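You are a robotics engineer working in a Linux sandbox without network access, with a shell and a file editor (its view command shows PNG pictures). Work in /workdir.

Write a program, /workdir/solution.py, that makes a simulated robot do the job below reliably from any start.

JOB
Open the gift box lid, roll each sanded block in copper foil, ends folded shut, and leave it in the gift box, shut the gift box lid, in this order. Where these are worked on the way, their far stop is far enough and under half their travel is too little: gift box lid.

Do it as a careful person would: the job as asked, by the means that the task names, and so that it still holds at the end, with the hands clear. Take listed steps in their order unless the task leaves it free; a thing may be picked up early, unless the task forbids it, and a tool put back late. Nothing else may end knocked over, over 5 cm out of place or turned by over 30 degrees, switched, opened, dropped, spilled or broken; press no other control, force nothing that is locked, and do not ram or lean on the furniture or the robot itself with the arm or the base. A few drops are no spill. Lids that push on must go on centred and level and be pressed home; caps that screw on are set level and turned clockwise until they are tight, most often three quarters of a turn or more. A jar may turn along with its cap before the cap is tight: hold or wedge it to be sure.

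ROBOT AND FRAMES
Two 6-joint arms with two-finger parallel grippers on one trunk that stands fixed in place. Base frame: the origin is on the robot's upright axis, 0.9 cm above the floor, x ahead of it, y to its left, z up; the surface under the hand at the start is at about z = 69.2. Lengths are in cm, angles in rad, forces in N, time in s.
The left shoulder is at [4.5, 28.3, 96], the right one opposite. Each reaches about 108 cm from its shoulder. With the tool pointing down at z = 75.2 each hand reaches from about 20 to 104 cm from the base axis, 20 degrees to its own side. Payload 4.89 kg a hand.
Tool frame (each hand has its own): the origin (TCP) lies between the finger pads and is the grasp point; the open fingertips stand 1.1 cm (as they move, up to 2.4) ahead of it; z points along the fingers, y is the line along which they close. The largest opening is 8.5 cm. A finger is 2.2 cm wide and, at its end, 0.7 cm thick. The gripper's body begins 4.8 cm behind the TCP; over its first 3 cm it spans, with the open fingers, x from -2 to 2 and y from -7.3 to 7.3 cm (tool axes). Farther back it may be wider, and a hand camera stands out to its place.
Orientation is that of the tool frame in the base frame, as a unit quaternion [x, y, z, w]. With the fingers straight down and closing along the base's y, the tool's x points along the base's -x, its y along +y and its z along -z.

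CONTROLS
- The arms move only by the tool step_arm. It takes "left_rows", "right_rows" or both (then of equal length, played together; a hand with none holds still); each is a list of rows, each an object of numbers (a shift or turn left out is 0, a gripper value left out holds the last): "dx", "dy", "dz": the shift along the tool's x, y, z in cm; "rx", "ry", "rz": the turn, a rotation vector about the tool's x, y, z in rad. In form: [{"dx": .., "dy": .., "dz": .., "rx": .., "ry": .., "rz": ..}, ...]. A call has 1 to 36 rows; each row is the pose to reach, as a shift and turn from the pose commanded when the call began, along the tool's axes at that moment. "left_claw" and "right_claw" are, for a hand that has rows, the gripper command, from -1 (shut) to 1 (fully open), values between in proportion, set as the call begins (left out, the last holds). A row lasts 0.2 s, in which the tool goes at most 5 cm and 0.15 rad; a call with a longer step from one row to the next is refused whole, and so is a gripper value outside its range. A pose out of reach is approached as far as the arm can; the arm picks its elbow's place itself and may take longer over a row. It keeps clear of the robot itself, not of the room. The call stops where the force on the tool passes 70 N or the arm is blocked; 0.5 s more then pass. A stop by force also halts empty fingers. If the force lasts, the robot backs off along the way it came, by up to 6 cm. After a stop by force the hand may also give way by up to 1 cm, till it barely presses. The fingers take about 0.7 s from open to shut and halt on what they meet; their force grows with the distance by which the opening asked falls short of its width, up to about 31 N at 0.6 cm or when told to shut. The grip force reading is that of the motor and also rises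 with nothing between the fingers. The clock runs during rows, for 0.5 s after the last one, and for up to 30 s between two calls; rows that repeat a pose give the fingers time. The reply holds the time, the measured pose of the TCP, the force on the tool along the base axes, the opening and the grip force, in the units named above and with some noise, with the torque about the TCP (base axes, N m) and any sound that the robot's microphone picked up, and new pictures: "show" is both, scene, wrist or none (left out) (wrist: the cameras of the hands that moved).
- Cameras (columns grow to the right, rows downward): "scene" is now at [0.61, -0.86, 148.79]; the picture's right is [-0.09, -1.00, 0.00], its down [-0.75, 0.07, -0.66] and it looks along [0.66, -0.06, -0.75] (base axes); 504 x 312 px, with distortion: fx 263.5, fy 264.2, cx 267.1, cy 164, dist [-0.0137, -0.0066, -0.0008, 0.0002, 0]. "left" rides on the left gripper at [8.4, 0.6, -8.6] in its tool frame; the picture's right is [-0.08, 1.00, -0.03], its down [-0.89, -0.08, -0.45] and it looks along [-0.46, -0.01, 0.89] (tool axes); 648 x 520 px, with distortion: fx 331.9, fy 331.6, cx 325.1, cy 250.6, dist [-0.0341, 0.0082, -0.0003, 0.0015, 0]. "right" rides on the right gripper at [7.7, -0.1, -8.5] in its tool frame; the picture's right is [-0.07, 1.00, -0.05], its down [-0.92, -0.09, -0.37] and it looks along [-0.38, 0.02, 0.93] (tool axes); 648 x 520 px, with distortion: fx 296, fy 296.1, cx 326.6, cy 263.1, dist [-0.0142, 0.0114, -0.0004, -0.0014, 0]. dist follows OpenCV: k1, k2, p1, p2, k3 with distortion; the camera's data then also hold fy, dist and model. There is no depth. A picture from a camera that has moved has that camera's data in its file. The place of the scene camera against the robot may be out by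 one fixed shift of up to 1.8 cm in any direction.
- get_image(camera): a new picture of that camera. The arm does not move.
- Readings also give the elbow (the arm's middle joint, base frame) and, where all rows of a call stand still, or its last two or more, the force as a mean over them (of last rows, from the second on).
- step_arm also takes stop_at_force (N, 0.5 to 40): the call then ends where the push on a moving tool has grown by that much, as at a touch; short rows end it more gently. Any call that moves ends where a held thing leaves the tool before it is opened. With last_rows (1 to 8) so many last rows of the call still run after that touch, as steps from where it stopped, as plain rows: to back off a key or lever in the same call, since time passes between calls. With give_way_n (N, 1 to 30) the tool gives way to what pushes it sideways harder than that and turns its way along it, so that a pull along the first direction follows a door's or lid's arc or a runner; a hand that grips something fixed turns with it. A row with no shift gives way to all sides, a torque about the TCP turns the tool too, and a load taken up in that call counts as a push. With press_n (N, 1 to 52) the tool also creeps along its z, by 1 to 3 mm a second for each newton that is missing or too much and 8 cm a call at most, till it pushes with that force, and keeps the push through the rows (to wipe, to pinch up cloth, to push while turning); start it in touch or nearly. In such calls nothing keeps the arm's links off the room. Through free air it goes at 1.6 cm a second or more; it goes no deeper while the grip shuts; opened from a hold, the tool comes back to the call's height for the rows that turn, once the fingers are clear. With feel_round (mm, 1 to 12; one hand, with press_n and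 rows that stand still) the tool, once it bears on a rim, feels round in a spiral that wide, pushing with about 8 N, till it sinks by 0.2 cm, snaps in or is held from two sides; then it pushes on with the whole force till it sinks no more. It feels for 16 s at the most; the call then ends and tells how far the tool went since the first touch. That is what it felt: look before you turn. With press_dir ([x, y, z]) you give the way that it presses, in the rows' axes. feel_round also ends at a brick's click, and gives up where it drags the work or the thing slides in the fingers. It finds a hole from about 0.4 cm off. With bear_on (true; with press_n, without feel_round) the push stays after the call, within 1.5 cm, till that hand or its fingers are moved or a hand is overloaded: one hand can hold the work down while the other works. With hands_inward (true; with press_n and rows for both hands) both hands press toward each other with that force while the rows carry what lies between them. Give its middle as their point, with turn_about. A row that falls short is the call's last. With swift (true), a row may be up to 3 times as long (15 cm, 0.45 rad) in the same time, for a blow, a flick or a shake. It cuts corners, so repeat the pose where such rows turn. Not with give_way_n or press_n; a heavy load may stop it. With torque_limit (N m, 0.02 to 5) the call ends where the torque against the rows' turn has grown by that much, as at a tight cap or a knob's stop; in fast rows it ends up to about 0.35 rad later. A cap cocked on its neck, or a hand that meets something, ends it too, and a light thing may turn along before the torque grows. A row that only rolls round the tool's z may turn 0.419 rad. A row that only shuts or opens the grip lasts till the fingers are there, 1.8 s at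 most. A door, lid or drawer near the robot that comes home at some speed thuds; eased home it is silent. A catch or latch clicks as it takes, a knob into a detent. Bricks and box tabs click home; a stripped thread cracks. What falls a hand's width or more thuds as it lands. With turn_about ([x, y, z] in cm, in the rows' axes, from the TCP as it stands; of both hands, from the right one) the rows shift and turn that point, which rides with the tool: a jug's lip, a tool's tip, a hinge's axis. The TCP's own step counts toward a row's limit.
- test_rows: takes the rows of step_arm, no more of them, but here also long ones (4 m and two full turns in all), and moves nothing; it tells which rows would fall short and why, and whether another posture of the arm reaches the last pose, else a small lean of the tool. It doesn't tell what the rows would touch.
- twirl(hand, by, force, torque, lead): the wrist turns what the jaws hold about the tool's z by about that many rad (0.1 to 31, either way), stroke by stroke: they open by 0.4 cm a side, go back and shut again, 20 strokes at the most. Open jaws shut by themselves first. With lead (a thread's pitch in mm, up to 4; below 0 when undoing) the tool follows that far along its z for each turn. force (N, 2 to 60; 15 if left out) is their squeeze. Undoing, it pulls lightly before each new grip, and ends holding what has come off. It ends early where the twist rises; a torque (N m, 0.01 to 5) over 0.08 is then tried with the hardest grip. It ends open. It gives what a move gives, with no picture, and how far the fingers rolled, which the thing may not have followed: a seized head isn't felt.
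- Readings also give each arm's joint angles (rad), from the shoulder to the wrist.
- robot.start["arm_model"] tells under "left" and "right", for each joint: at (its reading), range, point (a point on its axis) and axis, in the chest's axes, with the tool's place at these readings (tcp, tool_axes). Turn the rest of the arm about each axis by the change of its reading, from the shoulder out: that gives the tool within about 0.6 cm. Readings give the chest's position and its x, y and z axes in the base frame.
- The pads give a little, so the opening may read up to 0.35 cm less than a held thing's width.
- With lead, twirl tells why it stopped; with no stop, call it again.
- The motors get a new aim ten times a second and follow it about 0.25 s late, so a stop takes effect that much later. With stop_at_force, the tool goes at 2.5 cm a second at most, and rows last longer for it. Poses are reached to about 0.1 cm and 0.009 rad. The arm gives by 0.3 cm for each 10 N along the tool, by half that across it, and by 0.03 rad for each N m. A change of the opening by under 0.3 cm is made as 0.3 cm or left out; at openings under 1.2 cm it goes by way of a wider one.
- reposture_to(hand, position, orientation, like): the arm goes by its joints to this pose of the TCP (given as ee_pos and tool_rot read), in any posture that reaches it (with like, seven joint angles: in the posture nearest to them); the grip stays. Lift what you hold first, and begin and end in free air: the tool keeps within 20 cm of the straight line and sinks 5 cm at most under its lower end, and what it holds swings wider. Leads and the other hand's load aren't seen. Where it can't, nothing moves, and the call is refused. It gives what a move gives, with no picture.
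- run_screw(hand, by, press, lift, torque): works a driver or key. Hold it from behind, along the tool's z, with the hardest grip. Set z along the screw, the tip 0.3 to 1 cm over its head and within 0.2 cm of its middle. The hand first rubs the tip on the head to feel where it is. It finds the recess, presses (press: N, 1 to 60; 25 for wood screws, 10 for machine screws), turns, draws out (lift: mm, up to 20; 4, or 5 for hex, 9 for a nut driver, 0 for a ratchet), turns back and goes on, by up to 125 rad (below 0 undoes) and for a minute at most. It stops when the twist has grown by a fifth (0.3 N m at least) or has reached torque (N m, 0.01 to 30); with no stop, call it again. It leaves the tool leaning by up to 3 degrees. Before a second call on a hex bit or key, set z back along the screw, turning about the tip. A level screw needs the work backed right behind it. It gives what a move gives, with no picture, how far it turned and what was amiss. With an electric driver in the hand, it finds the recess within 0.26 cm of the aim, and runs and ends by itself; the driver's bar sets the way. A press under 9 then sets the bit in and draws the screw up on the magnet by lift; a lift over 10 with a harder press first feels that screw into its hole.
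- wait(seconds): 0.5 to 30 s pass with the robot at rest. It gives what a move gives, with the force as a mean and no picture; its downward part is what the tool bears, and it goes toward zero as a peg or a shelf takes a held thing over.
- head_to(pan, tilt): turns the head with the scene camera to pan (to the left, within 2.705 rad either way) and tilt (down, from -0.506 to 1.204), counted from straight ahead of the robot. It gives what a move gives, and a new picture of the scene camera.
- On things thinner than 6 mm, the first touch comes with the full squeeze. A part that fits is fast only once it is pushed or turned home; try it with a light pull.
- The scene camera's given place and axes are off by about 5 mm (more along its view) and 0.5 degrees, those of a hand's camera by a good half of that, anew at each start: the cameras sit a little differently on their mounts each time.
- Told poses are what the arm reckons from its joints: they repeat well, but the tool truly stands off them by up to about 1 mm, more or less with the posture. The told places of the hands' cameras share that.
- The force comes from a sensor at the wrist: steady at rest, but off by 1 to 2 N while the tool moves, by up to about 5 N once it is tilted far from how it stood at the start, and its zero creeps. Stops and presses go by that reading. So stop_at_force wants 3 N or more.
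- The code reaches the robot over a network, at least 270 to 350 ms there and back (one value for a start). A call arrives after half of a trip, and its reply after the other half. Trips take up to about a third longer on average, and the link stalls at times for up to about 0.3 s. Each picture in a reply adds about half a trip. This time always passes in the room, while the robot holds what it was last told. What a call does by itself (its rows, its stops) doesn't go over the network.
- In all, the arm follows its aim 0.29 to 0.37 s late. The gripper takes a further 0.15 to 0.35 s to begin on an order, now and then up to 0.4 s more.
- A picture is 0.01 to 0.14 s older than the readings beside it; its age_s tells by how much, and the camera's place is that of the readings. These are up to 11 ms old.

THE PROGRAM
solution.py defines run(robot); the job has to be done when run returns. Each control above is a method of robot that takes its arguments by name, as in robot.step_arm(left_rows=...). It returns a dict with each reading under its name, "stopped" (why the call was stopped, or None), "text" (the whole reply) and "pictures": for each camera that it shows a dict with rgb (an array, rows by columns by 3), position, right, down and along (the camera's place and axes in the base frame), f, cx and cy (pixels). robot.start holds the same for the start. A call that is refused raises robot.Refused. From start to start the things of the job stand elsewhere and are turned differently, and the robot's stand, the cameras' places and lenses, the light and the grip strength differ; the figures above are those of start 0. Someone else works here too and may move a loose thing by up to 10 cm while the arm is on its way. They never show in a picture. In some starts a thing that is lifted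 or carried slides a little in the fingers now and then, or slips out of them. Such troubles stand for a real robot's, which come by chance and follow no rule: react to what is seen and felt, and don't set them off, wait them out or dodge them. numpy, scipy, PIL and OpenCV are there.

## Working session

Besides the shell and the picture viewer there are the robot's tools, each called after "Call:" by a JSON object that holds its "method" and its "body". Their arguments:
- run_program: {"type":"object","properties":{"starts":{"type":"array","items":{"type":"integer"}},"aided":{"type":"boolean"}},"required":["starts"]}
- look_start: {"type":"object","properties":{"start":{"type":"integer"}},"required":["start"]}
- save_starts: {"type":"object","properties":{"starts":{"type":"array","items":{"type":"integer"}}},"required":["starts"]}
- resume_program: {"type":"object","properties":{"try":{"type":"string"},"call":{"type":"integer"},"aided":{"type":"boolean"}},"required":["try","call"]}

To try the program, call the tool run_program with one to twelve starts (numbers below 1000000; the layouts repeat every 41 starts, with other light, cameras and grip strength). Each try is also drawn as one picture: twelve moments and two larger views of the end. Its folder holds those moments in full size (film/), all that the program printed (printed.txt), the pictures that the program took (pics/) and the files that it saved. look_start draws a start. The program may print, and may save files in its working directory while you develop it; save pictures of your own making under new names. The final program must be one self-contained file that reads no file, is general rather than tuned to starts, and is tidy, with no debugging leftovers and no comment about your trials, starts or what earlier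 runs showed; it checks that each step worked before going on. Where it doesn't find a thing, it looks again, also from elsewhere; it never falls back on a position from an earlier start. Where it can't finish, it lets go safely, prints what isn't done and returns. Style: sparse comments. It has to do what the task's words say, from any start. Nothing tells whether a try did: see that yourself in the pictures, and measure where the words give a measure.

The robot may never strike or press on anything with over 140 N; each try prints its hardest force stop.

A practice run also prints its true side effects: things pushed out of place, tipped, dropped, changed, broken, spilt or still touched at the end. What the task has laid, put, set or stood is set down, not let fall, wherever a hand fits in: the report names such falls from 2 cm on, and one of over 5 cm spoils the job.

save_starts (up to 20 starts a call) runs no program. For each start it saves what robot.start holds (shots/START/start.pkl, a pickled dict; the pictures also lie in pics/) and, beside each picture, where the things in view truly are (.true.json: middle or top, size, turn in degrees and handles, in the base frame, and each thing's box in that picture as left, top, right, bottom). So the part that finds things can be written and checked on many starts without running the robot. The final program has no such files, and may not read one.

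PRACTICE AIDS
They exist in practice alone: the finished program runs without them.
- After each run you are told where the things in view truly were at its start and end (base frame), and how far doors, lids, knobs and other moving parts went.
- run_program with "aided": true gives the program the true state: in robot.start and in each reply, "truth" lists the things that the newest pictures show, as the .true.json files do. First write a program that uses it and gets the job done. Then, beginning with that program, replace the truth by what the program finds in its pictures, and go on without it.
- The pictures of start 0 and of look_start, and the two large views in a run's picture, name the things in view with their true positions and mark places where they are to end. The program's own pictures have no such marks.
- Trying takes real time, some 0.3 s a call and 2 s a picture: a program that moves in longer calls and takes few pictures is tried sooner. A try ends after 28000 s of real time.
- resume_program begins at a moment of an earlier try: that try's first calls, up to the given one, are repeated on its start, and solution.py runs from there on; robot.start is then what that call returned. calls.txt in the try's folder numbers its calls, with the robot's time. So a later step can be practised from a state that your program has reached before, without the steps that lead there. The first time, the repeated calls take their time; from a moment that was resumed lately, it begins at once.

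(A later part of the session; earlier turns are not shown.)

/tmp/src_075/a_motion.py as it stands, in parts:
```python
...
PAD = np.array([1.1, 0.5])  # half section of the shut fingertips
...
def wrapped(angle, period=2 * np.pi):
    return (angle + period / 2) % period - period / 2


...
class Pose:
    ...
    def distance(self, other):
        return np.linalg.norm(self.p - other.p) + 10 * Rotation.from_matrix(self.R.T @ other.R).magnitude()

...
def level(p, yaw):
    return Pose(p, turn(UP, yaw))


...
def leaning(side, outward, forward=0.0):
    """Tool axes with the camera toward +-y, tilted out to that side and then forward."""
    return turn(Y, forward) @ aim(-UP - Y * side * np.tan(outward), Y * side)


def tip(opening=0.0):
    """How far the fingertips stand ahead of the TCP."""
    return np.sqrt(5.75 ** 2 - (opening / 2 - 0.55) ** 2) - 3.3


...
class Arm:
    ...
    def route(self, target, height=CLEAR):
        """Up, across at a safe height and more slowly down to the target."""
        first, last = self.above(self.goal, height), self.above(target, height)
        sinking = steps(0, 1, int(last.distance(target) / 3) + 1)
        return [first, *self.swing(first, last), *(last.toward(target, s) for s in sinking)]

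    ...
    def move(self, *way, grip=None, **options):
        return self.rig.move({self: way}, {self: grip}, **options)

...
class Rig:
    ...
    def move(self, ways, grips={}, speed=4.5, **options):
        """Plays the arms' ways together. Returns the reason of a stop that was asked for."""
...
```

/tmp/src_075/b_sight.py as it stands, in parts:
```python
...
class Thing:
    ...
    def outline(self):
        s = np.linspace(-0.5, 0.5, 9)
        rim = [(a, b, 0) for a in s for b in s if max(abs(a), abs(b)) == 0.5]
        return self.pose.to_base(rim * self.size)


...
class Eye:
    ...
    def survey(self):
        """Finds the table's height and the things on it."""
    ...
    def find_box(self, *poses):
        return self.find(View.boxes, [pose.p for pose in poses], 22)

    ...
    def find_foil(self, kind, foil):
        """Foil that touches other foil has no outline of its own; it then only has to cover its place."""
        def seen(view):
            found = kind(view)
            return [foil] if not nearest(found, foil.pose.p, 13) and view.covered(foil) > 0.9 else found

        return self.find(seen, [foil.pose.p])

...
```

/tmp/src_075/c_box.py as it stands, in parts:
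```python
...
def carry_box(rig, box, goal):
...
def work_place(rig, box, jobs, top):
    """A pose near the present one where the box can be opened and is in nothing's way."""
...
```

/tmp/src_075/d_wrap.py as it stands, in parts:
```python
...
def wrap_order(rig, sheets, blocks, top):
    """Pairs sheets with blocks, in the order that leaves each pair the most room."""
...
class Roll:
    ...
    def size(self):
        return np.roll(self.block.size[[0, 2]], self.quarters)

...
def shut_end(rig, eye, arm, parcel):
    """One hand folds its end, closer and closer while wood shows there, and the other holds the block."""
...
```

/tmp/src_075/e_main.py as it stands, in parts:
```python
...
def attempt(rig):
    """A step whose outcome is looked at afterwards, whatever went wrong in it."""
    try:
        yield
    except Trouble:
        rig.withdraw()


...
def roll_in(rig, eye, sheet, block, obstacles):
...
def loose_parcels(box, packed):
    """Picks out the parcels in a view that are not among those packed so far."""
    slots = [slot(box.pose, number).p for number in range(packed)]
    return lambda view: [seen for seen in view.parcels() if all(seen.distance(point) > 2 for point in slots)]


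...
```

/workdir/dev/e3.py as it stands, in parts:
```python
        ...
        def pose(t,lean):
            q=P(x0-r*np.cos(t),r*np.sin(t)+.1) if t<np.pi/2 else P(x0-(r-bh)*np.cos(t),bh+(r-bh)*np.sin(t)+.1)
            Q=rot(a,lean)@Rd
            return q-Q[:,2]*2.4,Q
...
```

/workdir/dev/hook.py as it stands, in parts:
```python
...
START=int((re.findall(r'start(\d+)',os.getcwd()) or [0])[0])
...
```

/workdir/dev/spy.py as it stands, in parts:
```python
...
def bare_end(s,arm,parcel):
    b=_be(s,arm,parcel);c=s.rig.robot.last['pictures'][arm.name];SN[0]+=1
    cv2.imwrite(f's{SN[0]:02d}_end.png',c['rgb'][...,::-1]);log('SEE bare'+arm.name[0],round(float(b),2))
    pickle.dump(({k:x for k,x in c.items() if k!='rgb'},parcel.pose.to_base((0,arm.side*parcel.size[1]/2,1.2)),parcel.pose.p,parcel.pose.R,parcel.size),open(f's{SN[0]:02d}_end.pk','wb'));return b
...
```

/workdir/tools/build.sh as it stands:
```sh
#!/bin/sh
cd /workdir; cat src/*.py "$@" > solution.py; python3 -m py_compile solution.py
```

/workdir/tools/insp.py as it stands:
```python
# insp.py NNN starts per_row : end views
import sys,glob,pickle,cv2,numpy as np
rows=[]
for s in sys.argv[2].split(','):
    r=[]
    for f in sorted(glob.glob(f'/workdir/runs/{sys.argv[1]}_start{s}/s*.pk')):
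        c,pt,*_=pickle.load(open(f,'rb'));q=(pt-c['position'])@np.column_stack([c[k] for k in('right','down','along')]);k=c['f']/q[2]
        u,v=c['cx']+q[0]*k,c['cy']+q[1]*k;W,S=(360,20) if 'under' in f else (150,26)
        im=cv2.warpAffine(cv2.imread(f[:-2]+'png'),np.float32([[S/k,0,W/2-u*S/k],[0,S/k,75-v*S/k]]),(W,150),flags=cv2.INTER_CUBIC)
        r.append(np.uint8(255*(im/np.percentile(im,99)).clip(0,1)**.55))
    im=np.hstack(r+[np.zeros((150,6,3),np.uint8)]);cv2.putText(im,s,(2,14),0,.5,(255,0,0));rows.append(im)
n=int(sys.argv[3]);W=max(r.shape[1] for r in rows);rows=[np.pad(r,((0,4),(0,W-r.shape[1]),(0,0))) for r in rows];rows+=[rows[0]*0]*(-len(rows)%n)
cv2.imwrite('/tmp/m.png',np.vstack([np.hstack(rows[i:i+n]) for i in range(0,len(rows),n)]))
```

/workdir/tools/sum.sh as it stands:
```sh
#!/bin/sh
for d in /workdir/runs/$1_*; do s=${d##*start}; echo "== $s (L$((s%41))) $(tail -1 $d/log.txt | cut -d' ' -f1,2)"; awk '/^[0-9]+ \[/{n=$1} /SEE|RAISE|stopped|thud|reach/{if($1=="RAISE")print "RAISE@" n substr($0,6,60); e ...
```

Call:
{"method": "run_program", "body": {"starts": [4133,4134,4136,4137,4139,4140,4105,4109,4110,4112,4129,4102]}}

```text
start 4133: the program ran to its end; ended at 779 s after 282 calls; force stops 0; side effects: none; picture: runs/075_start4133/film.png
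truly, at the start (base frame, cm): gift box lid middle [77.2, -18.9, 75.7], turned to -0.0 degrees (shut 0.0, open 175.0); gift box top [77.2, -18.9, 70.6], turned 110.0 degrees; copper foil sheet middle [57.4, 7.7, 70.4], its own corners [[51.5, 19.0, 70.6], [46.9, 0.5, 70.6], [63.4, -3.5, 70.6], [67.9, 15.0, 70.6]], 100% lying open; copper foil sheet middle [52.0, -14.6, 70.4], its own corners [[46.0, -3.4, 70.6], [41.5, -21.8, 70.6], [58.0, -25.9, 70.6], [62.5, -7.4, 70.6]], 100% lying open; sanded block middle [81.8, 7.0, 71.2], turned 54.0 degrees; sanded block middle [68.6, -33.0, 71.2], turned -37.0 degrees
truly, at the end (base frame, cm): gift box lid middle [77.1, -17.0, 75.7], turned to -0.0 degrees (shut 0.0, open 175.0); gift box top [77.2, -17.0, 70.6], turned -89.0 degrees; copper foil sheet middle [80.1, -16.8, 71.9], its own corners [[80.0, -23.6, 70.8], [78.8, -10.6, 71.1], [80.6, -8.7, 71.3], [80.5, -23.7, 71.7]], 17% lying open; copper foil sheet middle [74.7, -17.1, 71.8], its own corners [[74.8, -23.8, 71.0], [74.4, -11.1, 71.8], [73.9, -9.5, 70.9], [74.4, -25.0, 70.7]], 18% lying open; gift box middle [77.0, -17.0, 72.6], turned -89.0 degrees
truly, parts that move: gift box lid turns from 0 (shut) to 175 (open) degrees: -0 at the start, -0 to 175 on the way, -0 at the end

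start 4134: the program ran to its end; ended at 749 s after 281 calls; force stops 0; side effects: none; picture: runs/075_start4134/film.png
truly, at the start (base frame, cm): gift box lid middle [87.4, -6.6, 75.0], turned to -0.0 degrees (shut 0.0, open 175.0); gift box top [87.5, -6.5, 69.9], turned -8.0 degrees; copper foil sheet middle [66.9, 5.2, 69.7], its own corners [[58.8, 15.1, 69.9], [58.1, -3.9, 69.9], [75.0, -4.6, 69.9], [75.7, 14.4, 69.9]], 100% lying open; copper foil sheet middle [66.1, -17.7, 69.7], its own corners [[58.0, -7.9, 69.9], [57.2, -26.9, 69.9], [74.2, -27.6, 69.9], [74.9, -8.6, 69.9]], 100% lying open; sanded block middle [78.8, 21.1, 70.5], turned -147.0 degrees; sanded block middle [83.0, -16.5, 70.5], turned 165.0 degrees
truly, at the end (base frame, cm): gift box lid middle [87.8, 0.9, 75.0], turned to -0.0 degrees (shut 0.0, open 175.0); gift box top [87.9, 0.9, 69.9], turned -93.0 degrees; copper foil sheet middle [90.4, 1.2, 71.1], its own corners [[91.3, 7.2, 70.6], [89.2, -5.4, 71.1], [90.8, -6.2, 70.2], [91.2, 9.2, 70.2]], 17% lying open; copper foil sheet middle [85.0, 1.0, 71.0], its own corners [[85.4, 7.5, 70.5], [85.1, -5.3, 70.6], [85.7, -6.7, 70.3], [85.8, 8.8, 70.4]], 16% lying open; gift box middle [87.7, 0.9, 72.0], turned -93.0 degrees
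truly, parts that move: gift box lid turns from 0 (shut) to 175 (open) degrees: -0 at the start, -0 to 175 on the way, -0 at the end

start 4136: the program ran to its end; ended at 699 s after 266 calls; force stops 0; side effects: none; picture: runs/075_start4136/film.png
truly, at the start (base frame, cm): gift box lid middle [74.5, 7.4, 75.8], turned to -0.0 degrees (shut 0.0, open 175.0); gift box top [74.6, 7.3, 70.7], turned -115.0 degrees; copper foil sheet middle [51.4, 11.0, 70.4], its own corners [[42.7, 20.4, 70.7], [43.1, 1.4, 70.7], [60.0, 1.6, 70.7], [59.7, 20.6, 70.7]], 100% lying open; copper foil sheet middle [51.8, -12.0, 70.4], its own corners [[43.2, -2.6, 70.7], [43.5, -21.6, 70.7], [60.4, -21.4, 70.7], [60.1, -2.4, 70.7]], 100% lying open; sanded block middle [60.2, 28.1, 71.2], turned 154.0 degrees; sanded block middle [74.4, -24.6, 71.2], turned 32.0 degrees; gift box middle [74.4, 7.4, 72.7], turned -115.0 degrees
truly, at the end (base frame, cm): gift box lid middle [74.7, 7.0, 75.8], turned to -0.0 degrees (shut 0.0, open 175.0); gift box top [74.8, 7.0, 70.7], turned -91.0 degrees; copper foil sheet middle [71.8, 7.2, 71.7], its own corners [[73.2, 13.2, 71.4], [71.9, 0.2, 72.2], [72.0, -0.8, 71.0], [72.3, 15.2, 70.8]], 15% lying open; copper foil sheet middle [77.9, 6.7, 71.8], its own corners [[77.6, 0.1, 71.3], [77.5, 13.1, 71.6], [78.3, 15.4, 70.8], [78.0, -1.4, 70.8]], 16% lying open; gift box middle [74.6, 7.0, 72.7], turned -91.0 degrees
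truly, parts that move: gift box lid turns from 0 (shut) to 175 (open) degrees: -0 at the start, -0 to 175 on the way, -0 at the end

start 4137: the program ran to its end; ended at 752 s after 284 calls; force stops 0; side effects: none; picture: runs/075_start4137/film.png
truly, at the start (base frame, cm): gift box lid middle [91.0, 22.9, 75.3], turned to -0.0 degrees (shut 0.0, open 175.0); gift box top [90.9, 22.9, 70.2], turned 60.0 degrees; copper foil sheet middle [57.0, 23.3, 70.0], its own corners [[46.9, 31.0, 70.2], [50.6, 12.3, 70.2], [67.2, 15.6, 70.2], [63.5, 34.2, 70.2]], 100% lying open; copper foil sheet middle [61.5, 0.7, 70.0], its own corners [[51.4, 8.4, 70.2], [55.0, -10.2, 70.2], [71.7, -7.0, 70.2], [68.0, 11.7, 70.2]], 100% lying open; sanded block middle [72.1, 42.5, 70.8], turned -166.0 degrees; sanded block middle [77.4, -11.1, 70.8], turned -106.0 degrees
truly, at the end (base frame, cm): gift box lid middle [85.0, 18.8, 75.3], turned to -0.0 degrees (shut 0.0, open 175.0); gift box top [85.1, 18.8, 70.2], turned -91.0 degrees; copper foil sheet middle [81.9, 18.9, 71.3], its own corners [[82.3, 25.1, 70.6], [82.0, 12.8, 71.4], [82.2, 10.8, 70.3], [82.2, 26.8, 70.3]], 14% lying open; copper foil sheet middle [87.6, 19.0, 71.3], its own corners [[88.0, 25.5, 70.4], [87.9, 12.5, 70.6], [88.0, 10.8, 70.3], [88.3, 27.2, 70.3]], 14% lying open; gift box middle [84.9, 18.8, 72.3], turned -91.0 degrees
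truly, parts that move: gift box lid turns from 0 (shut) to 175 (open) degrees: -0 at the start, -0 to 175 on the way, -0 at the end

start 4139: the program ran to its end; ended at 708 s after 278 calls; force stops 0; side effects: none; picture: runs/075_start4139/film.png
truly, at the start (base frame, cm): gift box lid middle [85.0, 8.5, 76.3], turned to -0.0 degrees (shut 0.0, open 175.0); gift box top [85.1, 8.4, 71.2], turned -143.0 degrees; copper foil sheet middle [62.6, 17.0, 71.0], its own corners [[54.8, 27.1, 71.2], [53.4, 8.1, 71.2], [70.3, 6.9, 71.2], [71.7, 25.8, 71.2]], 100% lying open; copper foil sheet middle [60.9, -6.0, 71.0], its own corners [[53.2, 4.1, 71.2], [51.7, -14.8, 71.2], [68.6, -16.1, 71.2], [70.1, 2.9, 71.2]], 100% lying open; sanded block middle [77.5, 31.1, 71.8], turned -94.0 degrees; sanded block middle [87.5, -9.2, 71.8], turned 171.0 degrees
truly, at the end (base frame, cm): gift box lid middle [85.5, 8.1, 76.3], turned to -0.0 degrees (shut 0.0, open 175.0); gift box top [85.6, 8.1, 71.2], turned -92.0 degrees; copper foil sheet middle [88.0, 8.1, 72.3], its own corners [[89.2, 14.4, 71.5], [88.0, 1.6, 72.0], [88.4, 0.4, 71.4], [88.4, 15.8, 71.4]], 16% lying open; copper foil sheet middle [82.6, 7.9, 72.4], its own corners [[83.4, 14.3, 71.5], [82.9, 1.6, 72.0], [82.9, -0.1, 71.4], [82.8, 16.1, 71.4]], 16% lying open; gift box middle [85.4, 8.1, 73.3], turned -92.0 degrees
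truly, parts that move: gift box lid turns from 0 (shut) to 175 (open) degrees: -0 at the start, -0 to 175 on the way, -0 at the end

start 4140: the program ran to its end; ended at 736 s after 281 calls; force stops 0; side effects: none; picture: runs/075_start4140/film.png
truly, at the start (base frame, cm): gift box lid middle [77.7, 13.5, 75.1], turned to -0.0 degrees (shut 0.0, open 175.0); gift box top [77.8, 13.5, 70.0], turned -100.0 degrees; copper foil sheet middle [53.6, 28.0, 69.7], its own corners [[43.6, 35.8, 70.0], [47.0, 17.1, 70.0], [63.6, 20.2, 70.0], [60.2, 38.9, 70.0]], 100% lying open; copper foil sheet middle [57.8, 5.4, 69.7], its own corners [[47.7, 13.2, 70.0], [51.1, -5.5, 70.0], [67.8, -2.5, 70.0], [64.4, 16.2, 70.0]], 100% lying open; sanded block middle [75.8, 34.4, 70.6], turned 23.0 degrees; sanded block middle [78.6, -5.6, 70.6], turned -26.0 degrees; gift box middle [77.6, 13.5, 72.0], turned -100.0 degrees
truly, at the end (base frame, cm): gift box lid middle [77.8, 13.6, 75.1], turned to -0.0 degrees (shut 0.0, open 175.0); gift box top [77.9, 13.6, 70.0], turned -99.0 degrees; copper foil sheet middle [74.9, 14.1, 71.1], its own corners [[77.3, 19.9, 70.6], [73.5, 7.9, 71.3], [74.5, 6.3, 70.2], [76.5, 21.0, 70.5]], 15% lying open; copper foil sheet middle [80.4, 13.2, 71.2], its own corners [[82.0, 19.2, 70.8], [80.1, 7.1, 71.2], [79.5, 4.7, 70.8], [81.7, 20.6, 70.8]], 16% lying open; gift box middle [77.7, 13.7, 72.0], turned -99.0 degrees
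truly, parts that move: gift box lid turns from 0 (shut) to 175 (open) degrees: -0 at the start, -0 to 175 on the way, -0 at the end

start 4105: the program ran to its end; ended at 775 s after 292 calls; force stops 0; side effects: none; picture: runs/075_start4105/film.png
truly, at the start (base frame, cm): gift box lid middle [91.1, 21.0, 76.1], turned to -0.0 degrees (shut 0.0, open 175.0); gift box top [91.1, 20.9, 71.0], turned -176.0 degrees; copper foil sheet middle [64.3, 30.6, 70.8], its own corners [[54.5, 38.7, 71.0], [57.4, 19.9, 71.0], [74.1, 22.5, 71.0], [71.2, 41.3, 71.0]], 100% lying open; copper foil sheet middle [67.8, 7.9, 70.8], its own corners [[58.0, 16.0, 71.0], [60.9, -2.8, 71.0], [77.7, -0.2, 71.0], [74.8, 18.5, 71.0]], 100% lying open; sanded block middle [90.8, 49.2, 71.6], turned -150.0 degrees; sanded block middle [83.1, -4.8, 71.6], turned 87.0 degrees
truly, at the end (base frame, cm): gift box lid middle [87.0, 14.5, 76.1], turned to -0.0 degrees (shut 0.0, open 175.0); gift box top [87.1, 14.5, 71.0], turned -91.0 degrees; copper foil sheet middle [84.1, 14.6, 72.1], its own corners [[84.6, 21.6, 71.6], [83.7, 8.1, 71.8], [84.1, 6.5, 71.2], [84.3, 22.3, 71.2]], 17% lying open; copper foil sheet middle [89.6, 14.8, 72.2], its own corners [[90.8, 20.9, 71.7], [89.7, 7.9, 72.2], [89.8, 7.1, 71.2], [90.4, 22.7, 71.1]], 16% lying open; gift box middle [86.9, 14.5, 73.1], turned -91.0 degrees
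truly, parts that move: gift box lid turns from 0 (shut) to 175 (open) degrees: -0 at the start, -0 to 175 on the way, -0 at the end

start 4109: the program ran to its end; ended at 825 s after 313 calls; force stops 0; side effects: none; picture: runs/075_start4109/film.png
truly, at the start (base frame, cm): gift box lid middle [75.5, 20.4, 75.9], turned to -0.0 degrees (shut 0.0, open 175.0); gift box top [75.6, 20.4, 70.8], turned -68.0 degrees; copper foil sheet middle [54.2, 21.9, 70.6], its own corners [[44.2, 29.7, 70.8], [47.6, 11.0, 70.8], [64.3, 14.1, 70.8], [60.9, 32.8, 70.8]], 100% lying open; copper foil sheet middle [58.4, -0.7, 70.6], its own corners [[48.3, 7.1, 70.8], [51.7, -11.6, 70.8], [68.4, -8.6, 70.8], [65.0, 10.1, 70.8]], 100% lying open; sanded block middle [53.8, 35.5, 71.5], turned -3.0 degrees; sanded block middle [77.7, -3.5, 71.5], turned 34.0 degrees
truly, at the end (base frame, cm): gift box lid middle [75.6, 20.7, 75.9], turned to -0.0 degrees (shut 0.0, open 175.0); gift box top [75.7, 20.7, 70.8], turned -91.0 degrees; copper foil sheet middle [72.6, 20.8, 72.1], its own corners [[73.3, 27.2, 71.2], [73.3, 14.2, 71.6], [72.3, 12.5, 71.2], [73.4, 28.7, 71.0]], 17% lying open; copper foil sheet middle [78.1, 20.4, 72.0], its own corners [[78.5, 27.2, 71.3], [79.6, 14.2, 72.2], [79.3, 12.9, 71.0], [78.2, 28.0, 71.1]], 16% lying open; gift box middle [75.5, 20.7, 72.9], turned -91.0 degrees
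truly, parts that move: gift box lid turns from 0 (shut) to 175 (open) degrees: -0 at the start, -0 to 175 on the way, -0 at the end

start 4110: the program ran to its end; ended at 722 s after 287 calls; force stops 0; side effects: none; picture: runs/075_start4110/film.png
truly, at the start (base frame, cm): gift box lid middle [72.3, 15.7, 75.1], turned to -0.0 degrees (shut 0.0, open 175.0); gift box top [72.4, 15.7, 70.0], turned -115.0 degrees; copper foil sheet middle [47.3, 26.9, 69.8], its own corners [[36.7, 34.0, 70.0], [41.5, 15.6, 70.0], [57.9, 19.8, 70.0], [53.2, 38.2, 70.0]], 100% lying open; copper foil sheet middle [53.1, 4.6, 69.8], its own corners [[42.5, 11.7, 70.0], [47.2, -6.7, 70.0], [63.7, -2.5, 70.0], [59.0, 15.9, 70.0]], 100% lying open; sanded block middle [73.1, 31.2, 70.6], turned 11.0 degrees; sanded block middle [69.7, -6.7, 70.6], turned 39.0 degrees
truly, at the end (base frame, cm): gift box lid middle [74.6, 13.5, 75.1], turned to -0.0 degrees (shut 0.0, open 175.0); gift box top [74.7, 13.5, 70.0], turned -91.0 degrees; copper foil sheet middle [71.7, 13.9, 71.1], its own corners [[72.7, 20.1, 71.1], [72.7, 7.1, 70.7], [71.5, 6.5, 70.1], [72.4, 21.6, 70.2]], 17% lying open; copper foil sheet middle [77.2, 13.3, 71.2], its own corners [[79.1, 19.9, 71.2], [77.5, 6.7, 71.4], [77.1, 5.0, 70.8], [78.3, 20.0, 70.1]], 17% lying open; gift box middle [74.5, 13.5, 72.1], turned -91.0 degrees
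truly, parts that move: gift box lid turns from 0 (shut) to 175 (open) degrees: -0 at the start, -0 to 175 on the way, -0 at the end

start 4112: the program ran to its end; ended at 710 s after 275 calls; force stops 0; side effects: none; picture: runs/075_start4112/film.png
truly, at the start (base frame, cm): gift box lid middle [72.8, 9.7, 75.7], turned to -0.0 degrees (shut 0.0, open 175.0); gift box top [72.9, 9.6, 70.7], turned -96.0 degrees; copper foil sheet middle [51.3, 19.0, 70.4], its own corners [[41.6, 27.2, 70.7], [44.2, 8.4, 70.7], [61.0, 10.7, 70.7], [58.4, 29.5, 70.7]], 100% lying open; copper foil sheet middle [54.4, -3.8, 70.4], its own corners [[44.8, 4.5, 70.7], [47.3, -14.4, 70.7], [64.1, -12.1, 70.7], [61.6, 6.7, 70.7]], 100% lying open; sanded block middle [58.2, 38.9, 71.3], turned -159.0 degrees; sanded block middle [76.4, -12.3, 71.3], turned -163.0 degrees; gift box middle [72.7, 9.7, 72.7], turned -96.0 degrees
truly, at the end (base frame, cm): gift box lid middle [75.0, 9.4, 75.7], turned to -0.0 degrees (shut 0.0, open 175.0); gift box top [75.1, 9.4, 70.7], turned -96.0 degrees; copper foil sheet middle [72.1, 9.9, 71.8], its own corners [[74.1, 16.0, 72.0], [71.8, 2.8, 71.8], [71.8, 2.8, 70.8], [73.4, 18.2, 71.1]], 16% lying open; copper foil sheet middle [77.5, 8.8, 71.8], its own corners [[79.1, 15.1, 71.5], [76.9, 2.3, 71.6], [77.6, 1.9, 71.2], [78.4, 17.1, 70.9]], 16% lying open; sanded block middle [77.8, 8.8, 71.8], turned -96.0 degrees; gift box middle [74.9, 9.4, 72.7], turned -96.0 degrees
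truly, parts that move: gift box lid turns from 0 (shut) to 175 (open) degrees: -0 at the start, -0 to 175 on the way, -0 at the end

start 4129: the program ran to its end; ended at 774 s after 292 calls; force stops 0; side effects: none; picture: runs/075_start4129/film.png
truly, at the start (base frame, cm): gift box lid middle [92.6, -26.0, 76.0], turned to -0.0 degrees (shut 0.0, open 175.0); gift box top [92.7, -26.0, 70.9], turned -36.0 degrees; copper foil sheet middle [68.3, -8.7, 70.6], its own corners [[62.2, 2.5, 70.9], [57.9, -16.0, 70.9], [74.4, -19.8, 70.9], [78.8, -1.3, 70.9]], 100% lying open; copper foil sheet middle [63.1, -31.1, 70.6], its own corners [[57.0, -19.9, 70.9], [52.7, -38.4, 70.9], [69.2, -42.3, 70.9], [73.6, -23.8, 70.9]], 100% lying open; sanded block middle [73.2, 8.9, 71.5], turned 1.0 degrees; sanded block middle [84.6, -46.4, 71.5], turned -51.0 degrees
truly, at the end (base frame, cm): gift box lid middle [86.7, -19.8, 76.0], turned to -0.0 degrees (shut 0.0, open 175.0); gift box top [86.8, -19.8, 70.9], turned -88.0 degrees; copper foil sheet middle [89.9, -19.8, 72.0], its own corners [[90.2, -26.9, 72.1], [89.1, -13.3, 71.5], [89.7, -11.8, 71.4], [89.5, -27.7, 71.1]], 18% lying open; copper foil sheet middle [84.3, -20.0, 72.0], its own corners [[84.4, -27.2, 72.0], [84.0, -13.4, 71.2], [83.6, -11.9, 71.0], [84.2, -28.2, 71.0]], 17% lying open; sanded block middle [84.0, -19.8, 72.1], turned -87.0 degrees; gift box middle [86.6, -19.8, 72.9], turned -88.0 degrees
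truly, parts that move: gift box lid turns from 0 (shut) to 175 (open) degrees: -0 at the start, -0 to 175 on the way, -0 at the end

start 4102: the program ran to its end; ended at 717 s after 280 calls; force stops 0; side effects: none; picture: runs/075_start4102/film.png
truly, at the start (base frame, cm): gift box lid middle [70.9, 21.3, 75.9], turned to -0.0 degrees (shut 0.0, open 175.0); gift box top [71.0, 21.3, 70.8], turned -85.0 degrees; copper foil sheet middle [51.2, 23.8, 70.6], its own corners [[41.0, 31.4, 70.8], [44.9, 12.8, 70.8], [61.5, 16.2, 70.8], [57.6, 34.8, 70.8]], 100% lying open; copper foil sheet middle [55.9, 1.3, 70.6], its own corners [[45.7, 8.9, 70.8], [49.5, -9.7, 70.8], [66.2, -6.3, 70.8], [62.3, 12.3, 70.8]], 100% lying open; sanded block middle [65.4, 43.2, 71.4], turned -91.0 degrees; sanded block middle [72.4, -8.8, 71.4], turned -176.0 degrees
truly, at the end (base frame, cm): gift box lid middle [72.1, 20.4, 75.9], turned to -0.0 degrees (shut 0.0, open 175.0); gift box top [72.2, 20.4, 70.8], turned -83.0 degrees; copper foil sheet middle [69.3, 19.9, 71.9], its own corners [[68.6, 25.7, 71.4], [70.2, 13.6, 72.7], [70.8, 11.7, 71.1], [68.1, 27.7, 71.5]], 14% lying open; copper foil sheet middle [74.6, 20.9, 72.0], its own corners [[74.1, 26.9, 72.3], [75.9, 15.0, 71.3], [75.9, 13.0, 71.2], [74.9, 28.8, 71.2]], 14% lying open; gift box middle [72.0, 20.4, 72.9], turned -83.0 degrees
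truly, parts that move: gift box lid turns from 0 (shut) to 175 (open) degrees: -0 at the start, -0 to 175 on the way, -0 at the end
```

```bash
cd /workdir; S=4133,4134,4136,4137,4139,4140,4105,4109,4110,4112,4129,4102; python3 tools/insp.py 075 $S 2 && for s in $(echo $S | tr ',' ' '); do echo $s $(grep -h 'SEE bare\|RAISE' runs/075_start$s/log.txt | sed 's/SEE bare//') $(cat runs/075_start$s/printed.txt); done
```

```text
4133 l 0.0 r 0.0 l 0.0 r 0.0
4134 l 0.0 r 0.0 l 0.01 r 0.0
4136 l 0.0 r 0.0 l 0.0 r 0.0
4137 l 0.0 r 0.0 l 0.0 r 0.0
4139 l 0.0 r 0.0 l 0.0 r 0.0
4140 l 0.02 l 0.0 r 0.0 l 0.0 r 0.0
4105 l 0.0 r 0.02 r 0.02 l 0.01 r 0.01
4109 l 0.11 l 0.2 l 0.19 r 0.05 r 0.04 l 0.0 r 0.01
4110 l 0.0 r 0.0 l 0.0 r 0.07 r 0.06
4112 l 0.0 r 0.02 l 0.0 r 0.0
4129 l 0.05 l 0.05 r 0.0 l 0.02 r 0.0
4102 l 0.0 r 0.0 l 0.0 r 0.0
```

View /tmp/m.png

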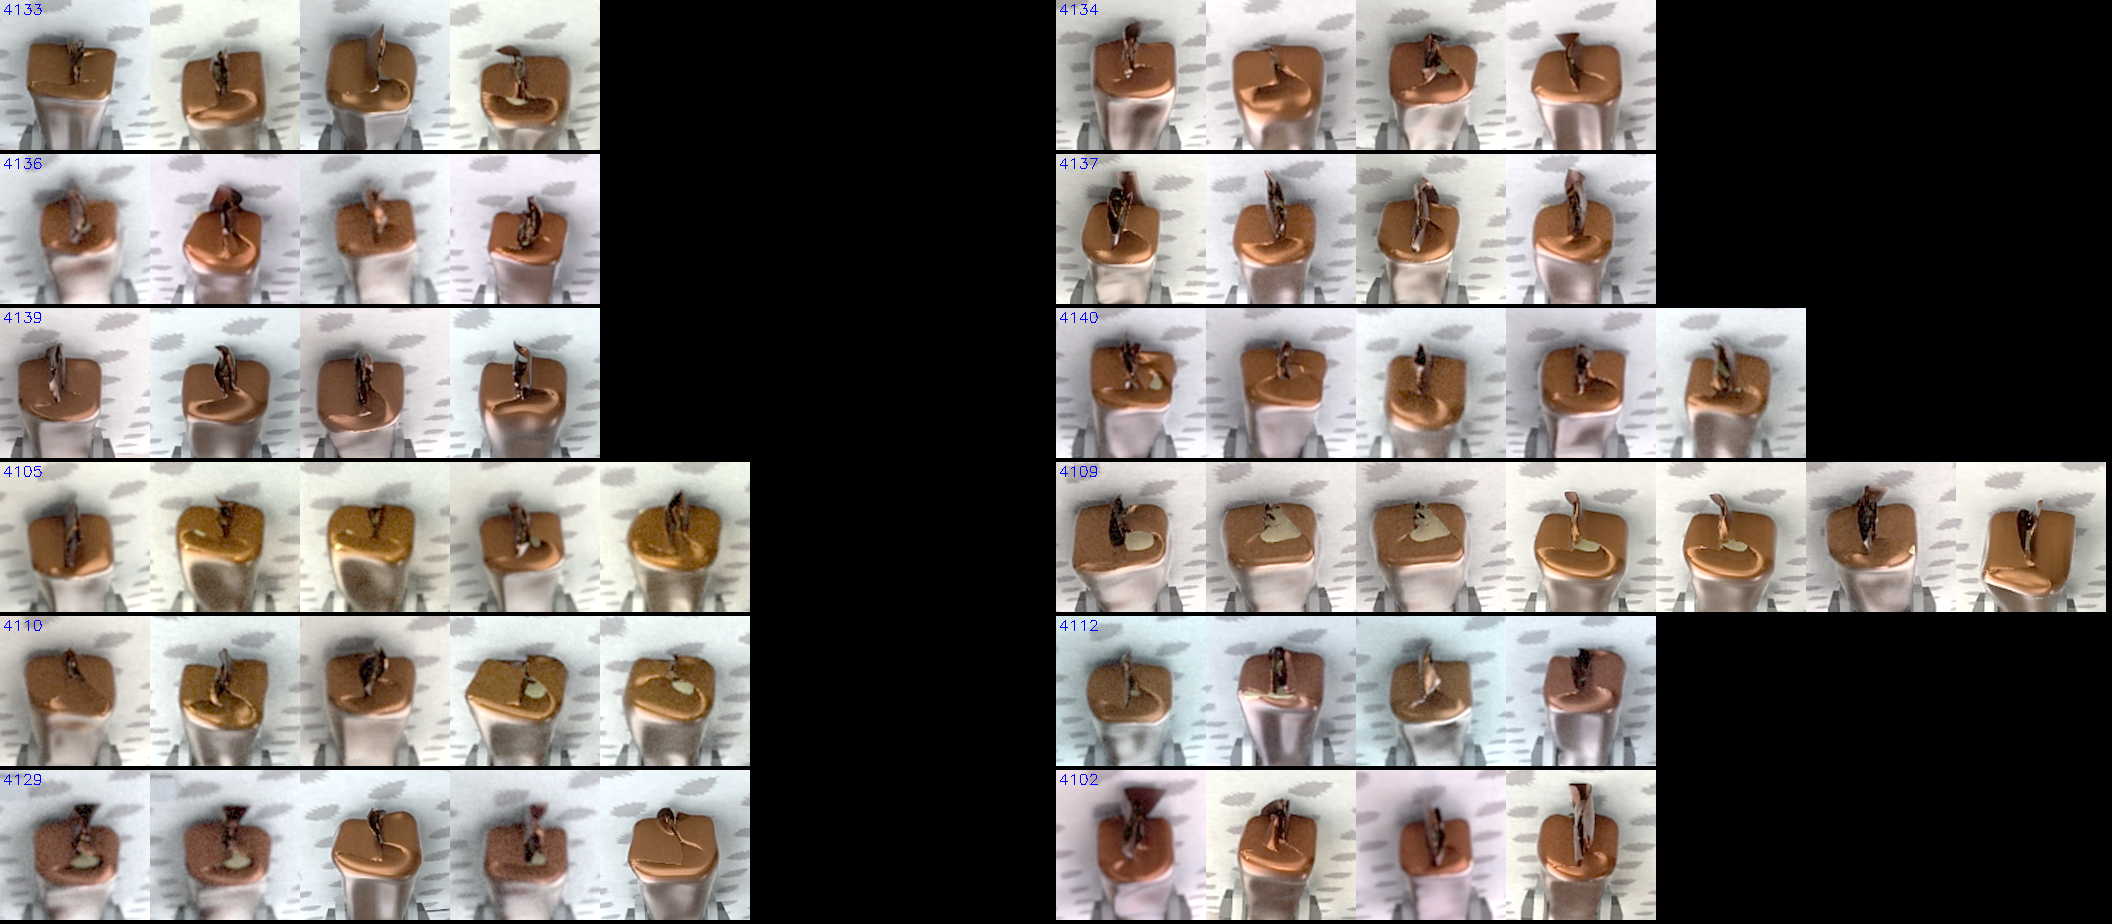

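```bash
cd /workdir && cat > dev/t_fold3.py <<'E'
STARTS=[4109,4129,4110,50,12,5, 9,29,10,91,30,70]
V=STARTS.index(START)//6 if START in STARTS else 0
EYE=[]
def fold_end(arm,parcel,*_):
    w=parcel.size[0];end=parcel.size[1]/2;pic=lambda:bare_end(EYE[0],arm,parcel)
    def F(gap,z,g=0): return parcel.pose*Pose((0,arm.side*(end+gap+PAD[0]),z+tip(g)),leaning(arm.side,0))
    def wipe(gap,g):
        arm.move(*arm.route(F(gap,3.8,g),9),grip=g);arm.move(F(gap,.35,g),speed=.5,stop_at_force=15)
        arm.move(F(gap+.55,.6,g),F(2.8,1,g),F(3.8,1.2))
    def pinch(gap,g=.35):
        arm.move(F(3.8,1.2),grip=7.5);arm.move(F(2.9,.1,7.5),F(gap,.1,7.5),speed=1)
        arm.move(F(gap,.1),speed=.25,grip=w-.6);arm.move(grip=g);arm.move(F(3.4,.3),2,grip=max(.7,g+.35));arm.move(F(3.6,1.5))
    def press(gap):
        arm.move(F(3.8,1.5),3,F(3.4,.3),grip=.7);arm.move(F(gap,.2),speed=.5,stop_at_force=6);arm.move(F(gap+.9,.2),F(1.9,.5),F(3.4,1.5))
    wipe((.45,.7)[V],.5);pic();pinch((1.1,.9)[V]);pic();press(.4);pic();press(0);pic()
Eye.bare_end=lambda *a:0
def shut_ends(rig,eye,parcel,loose):
    eye.find_foil(loose,parcel)
    for arm in rig.arms:
        with attempt(rig): shut_end(rig,eye,arm,parcel)
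def _run(robot):
    rig=Rig(robot);eye=Eye(rig);EYE.append(eye)
    sheets,blocks,box=eye.survey();jobs=wrap_order(rig,sheets,blocks,eye.top)
    place=work_place(rig,box.pose,jobs,eye.top)
    if box.distance(place.p)>3:
        carry_box(rig,box.pose,level(place.p,box.pose.yaw+wrapped(place.yaw-box.pose.yaw,np.pi)));box=eye.find_box(place)
    sheet,block,_=jobs[0]
    parcel=roll_in(rig,eye,sheet,block,np.vstack([t.outline() for t in(box,*jobs[1][:2])]))
    shut_ends(rig,eye,parcel,loose_parcels(box,0))
E
tools/build.sh dev/hook.py dev/spy.py dev/t_fold3.py
```

```text
(no output)
```

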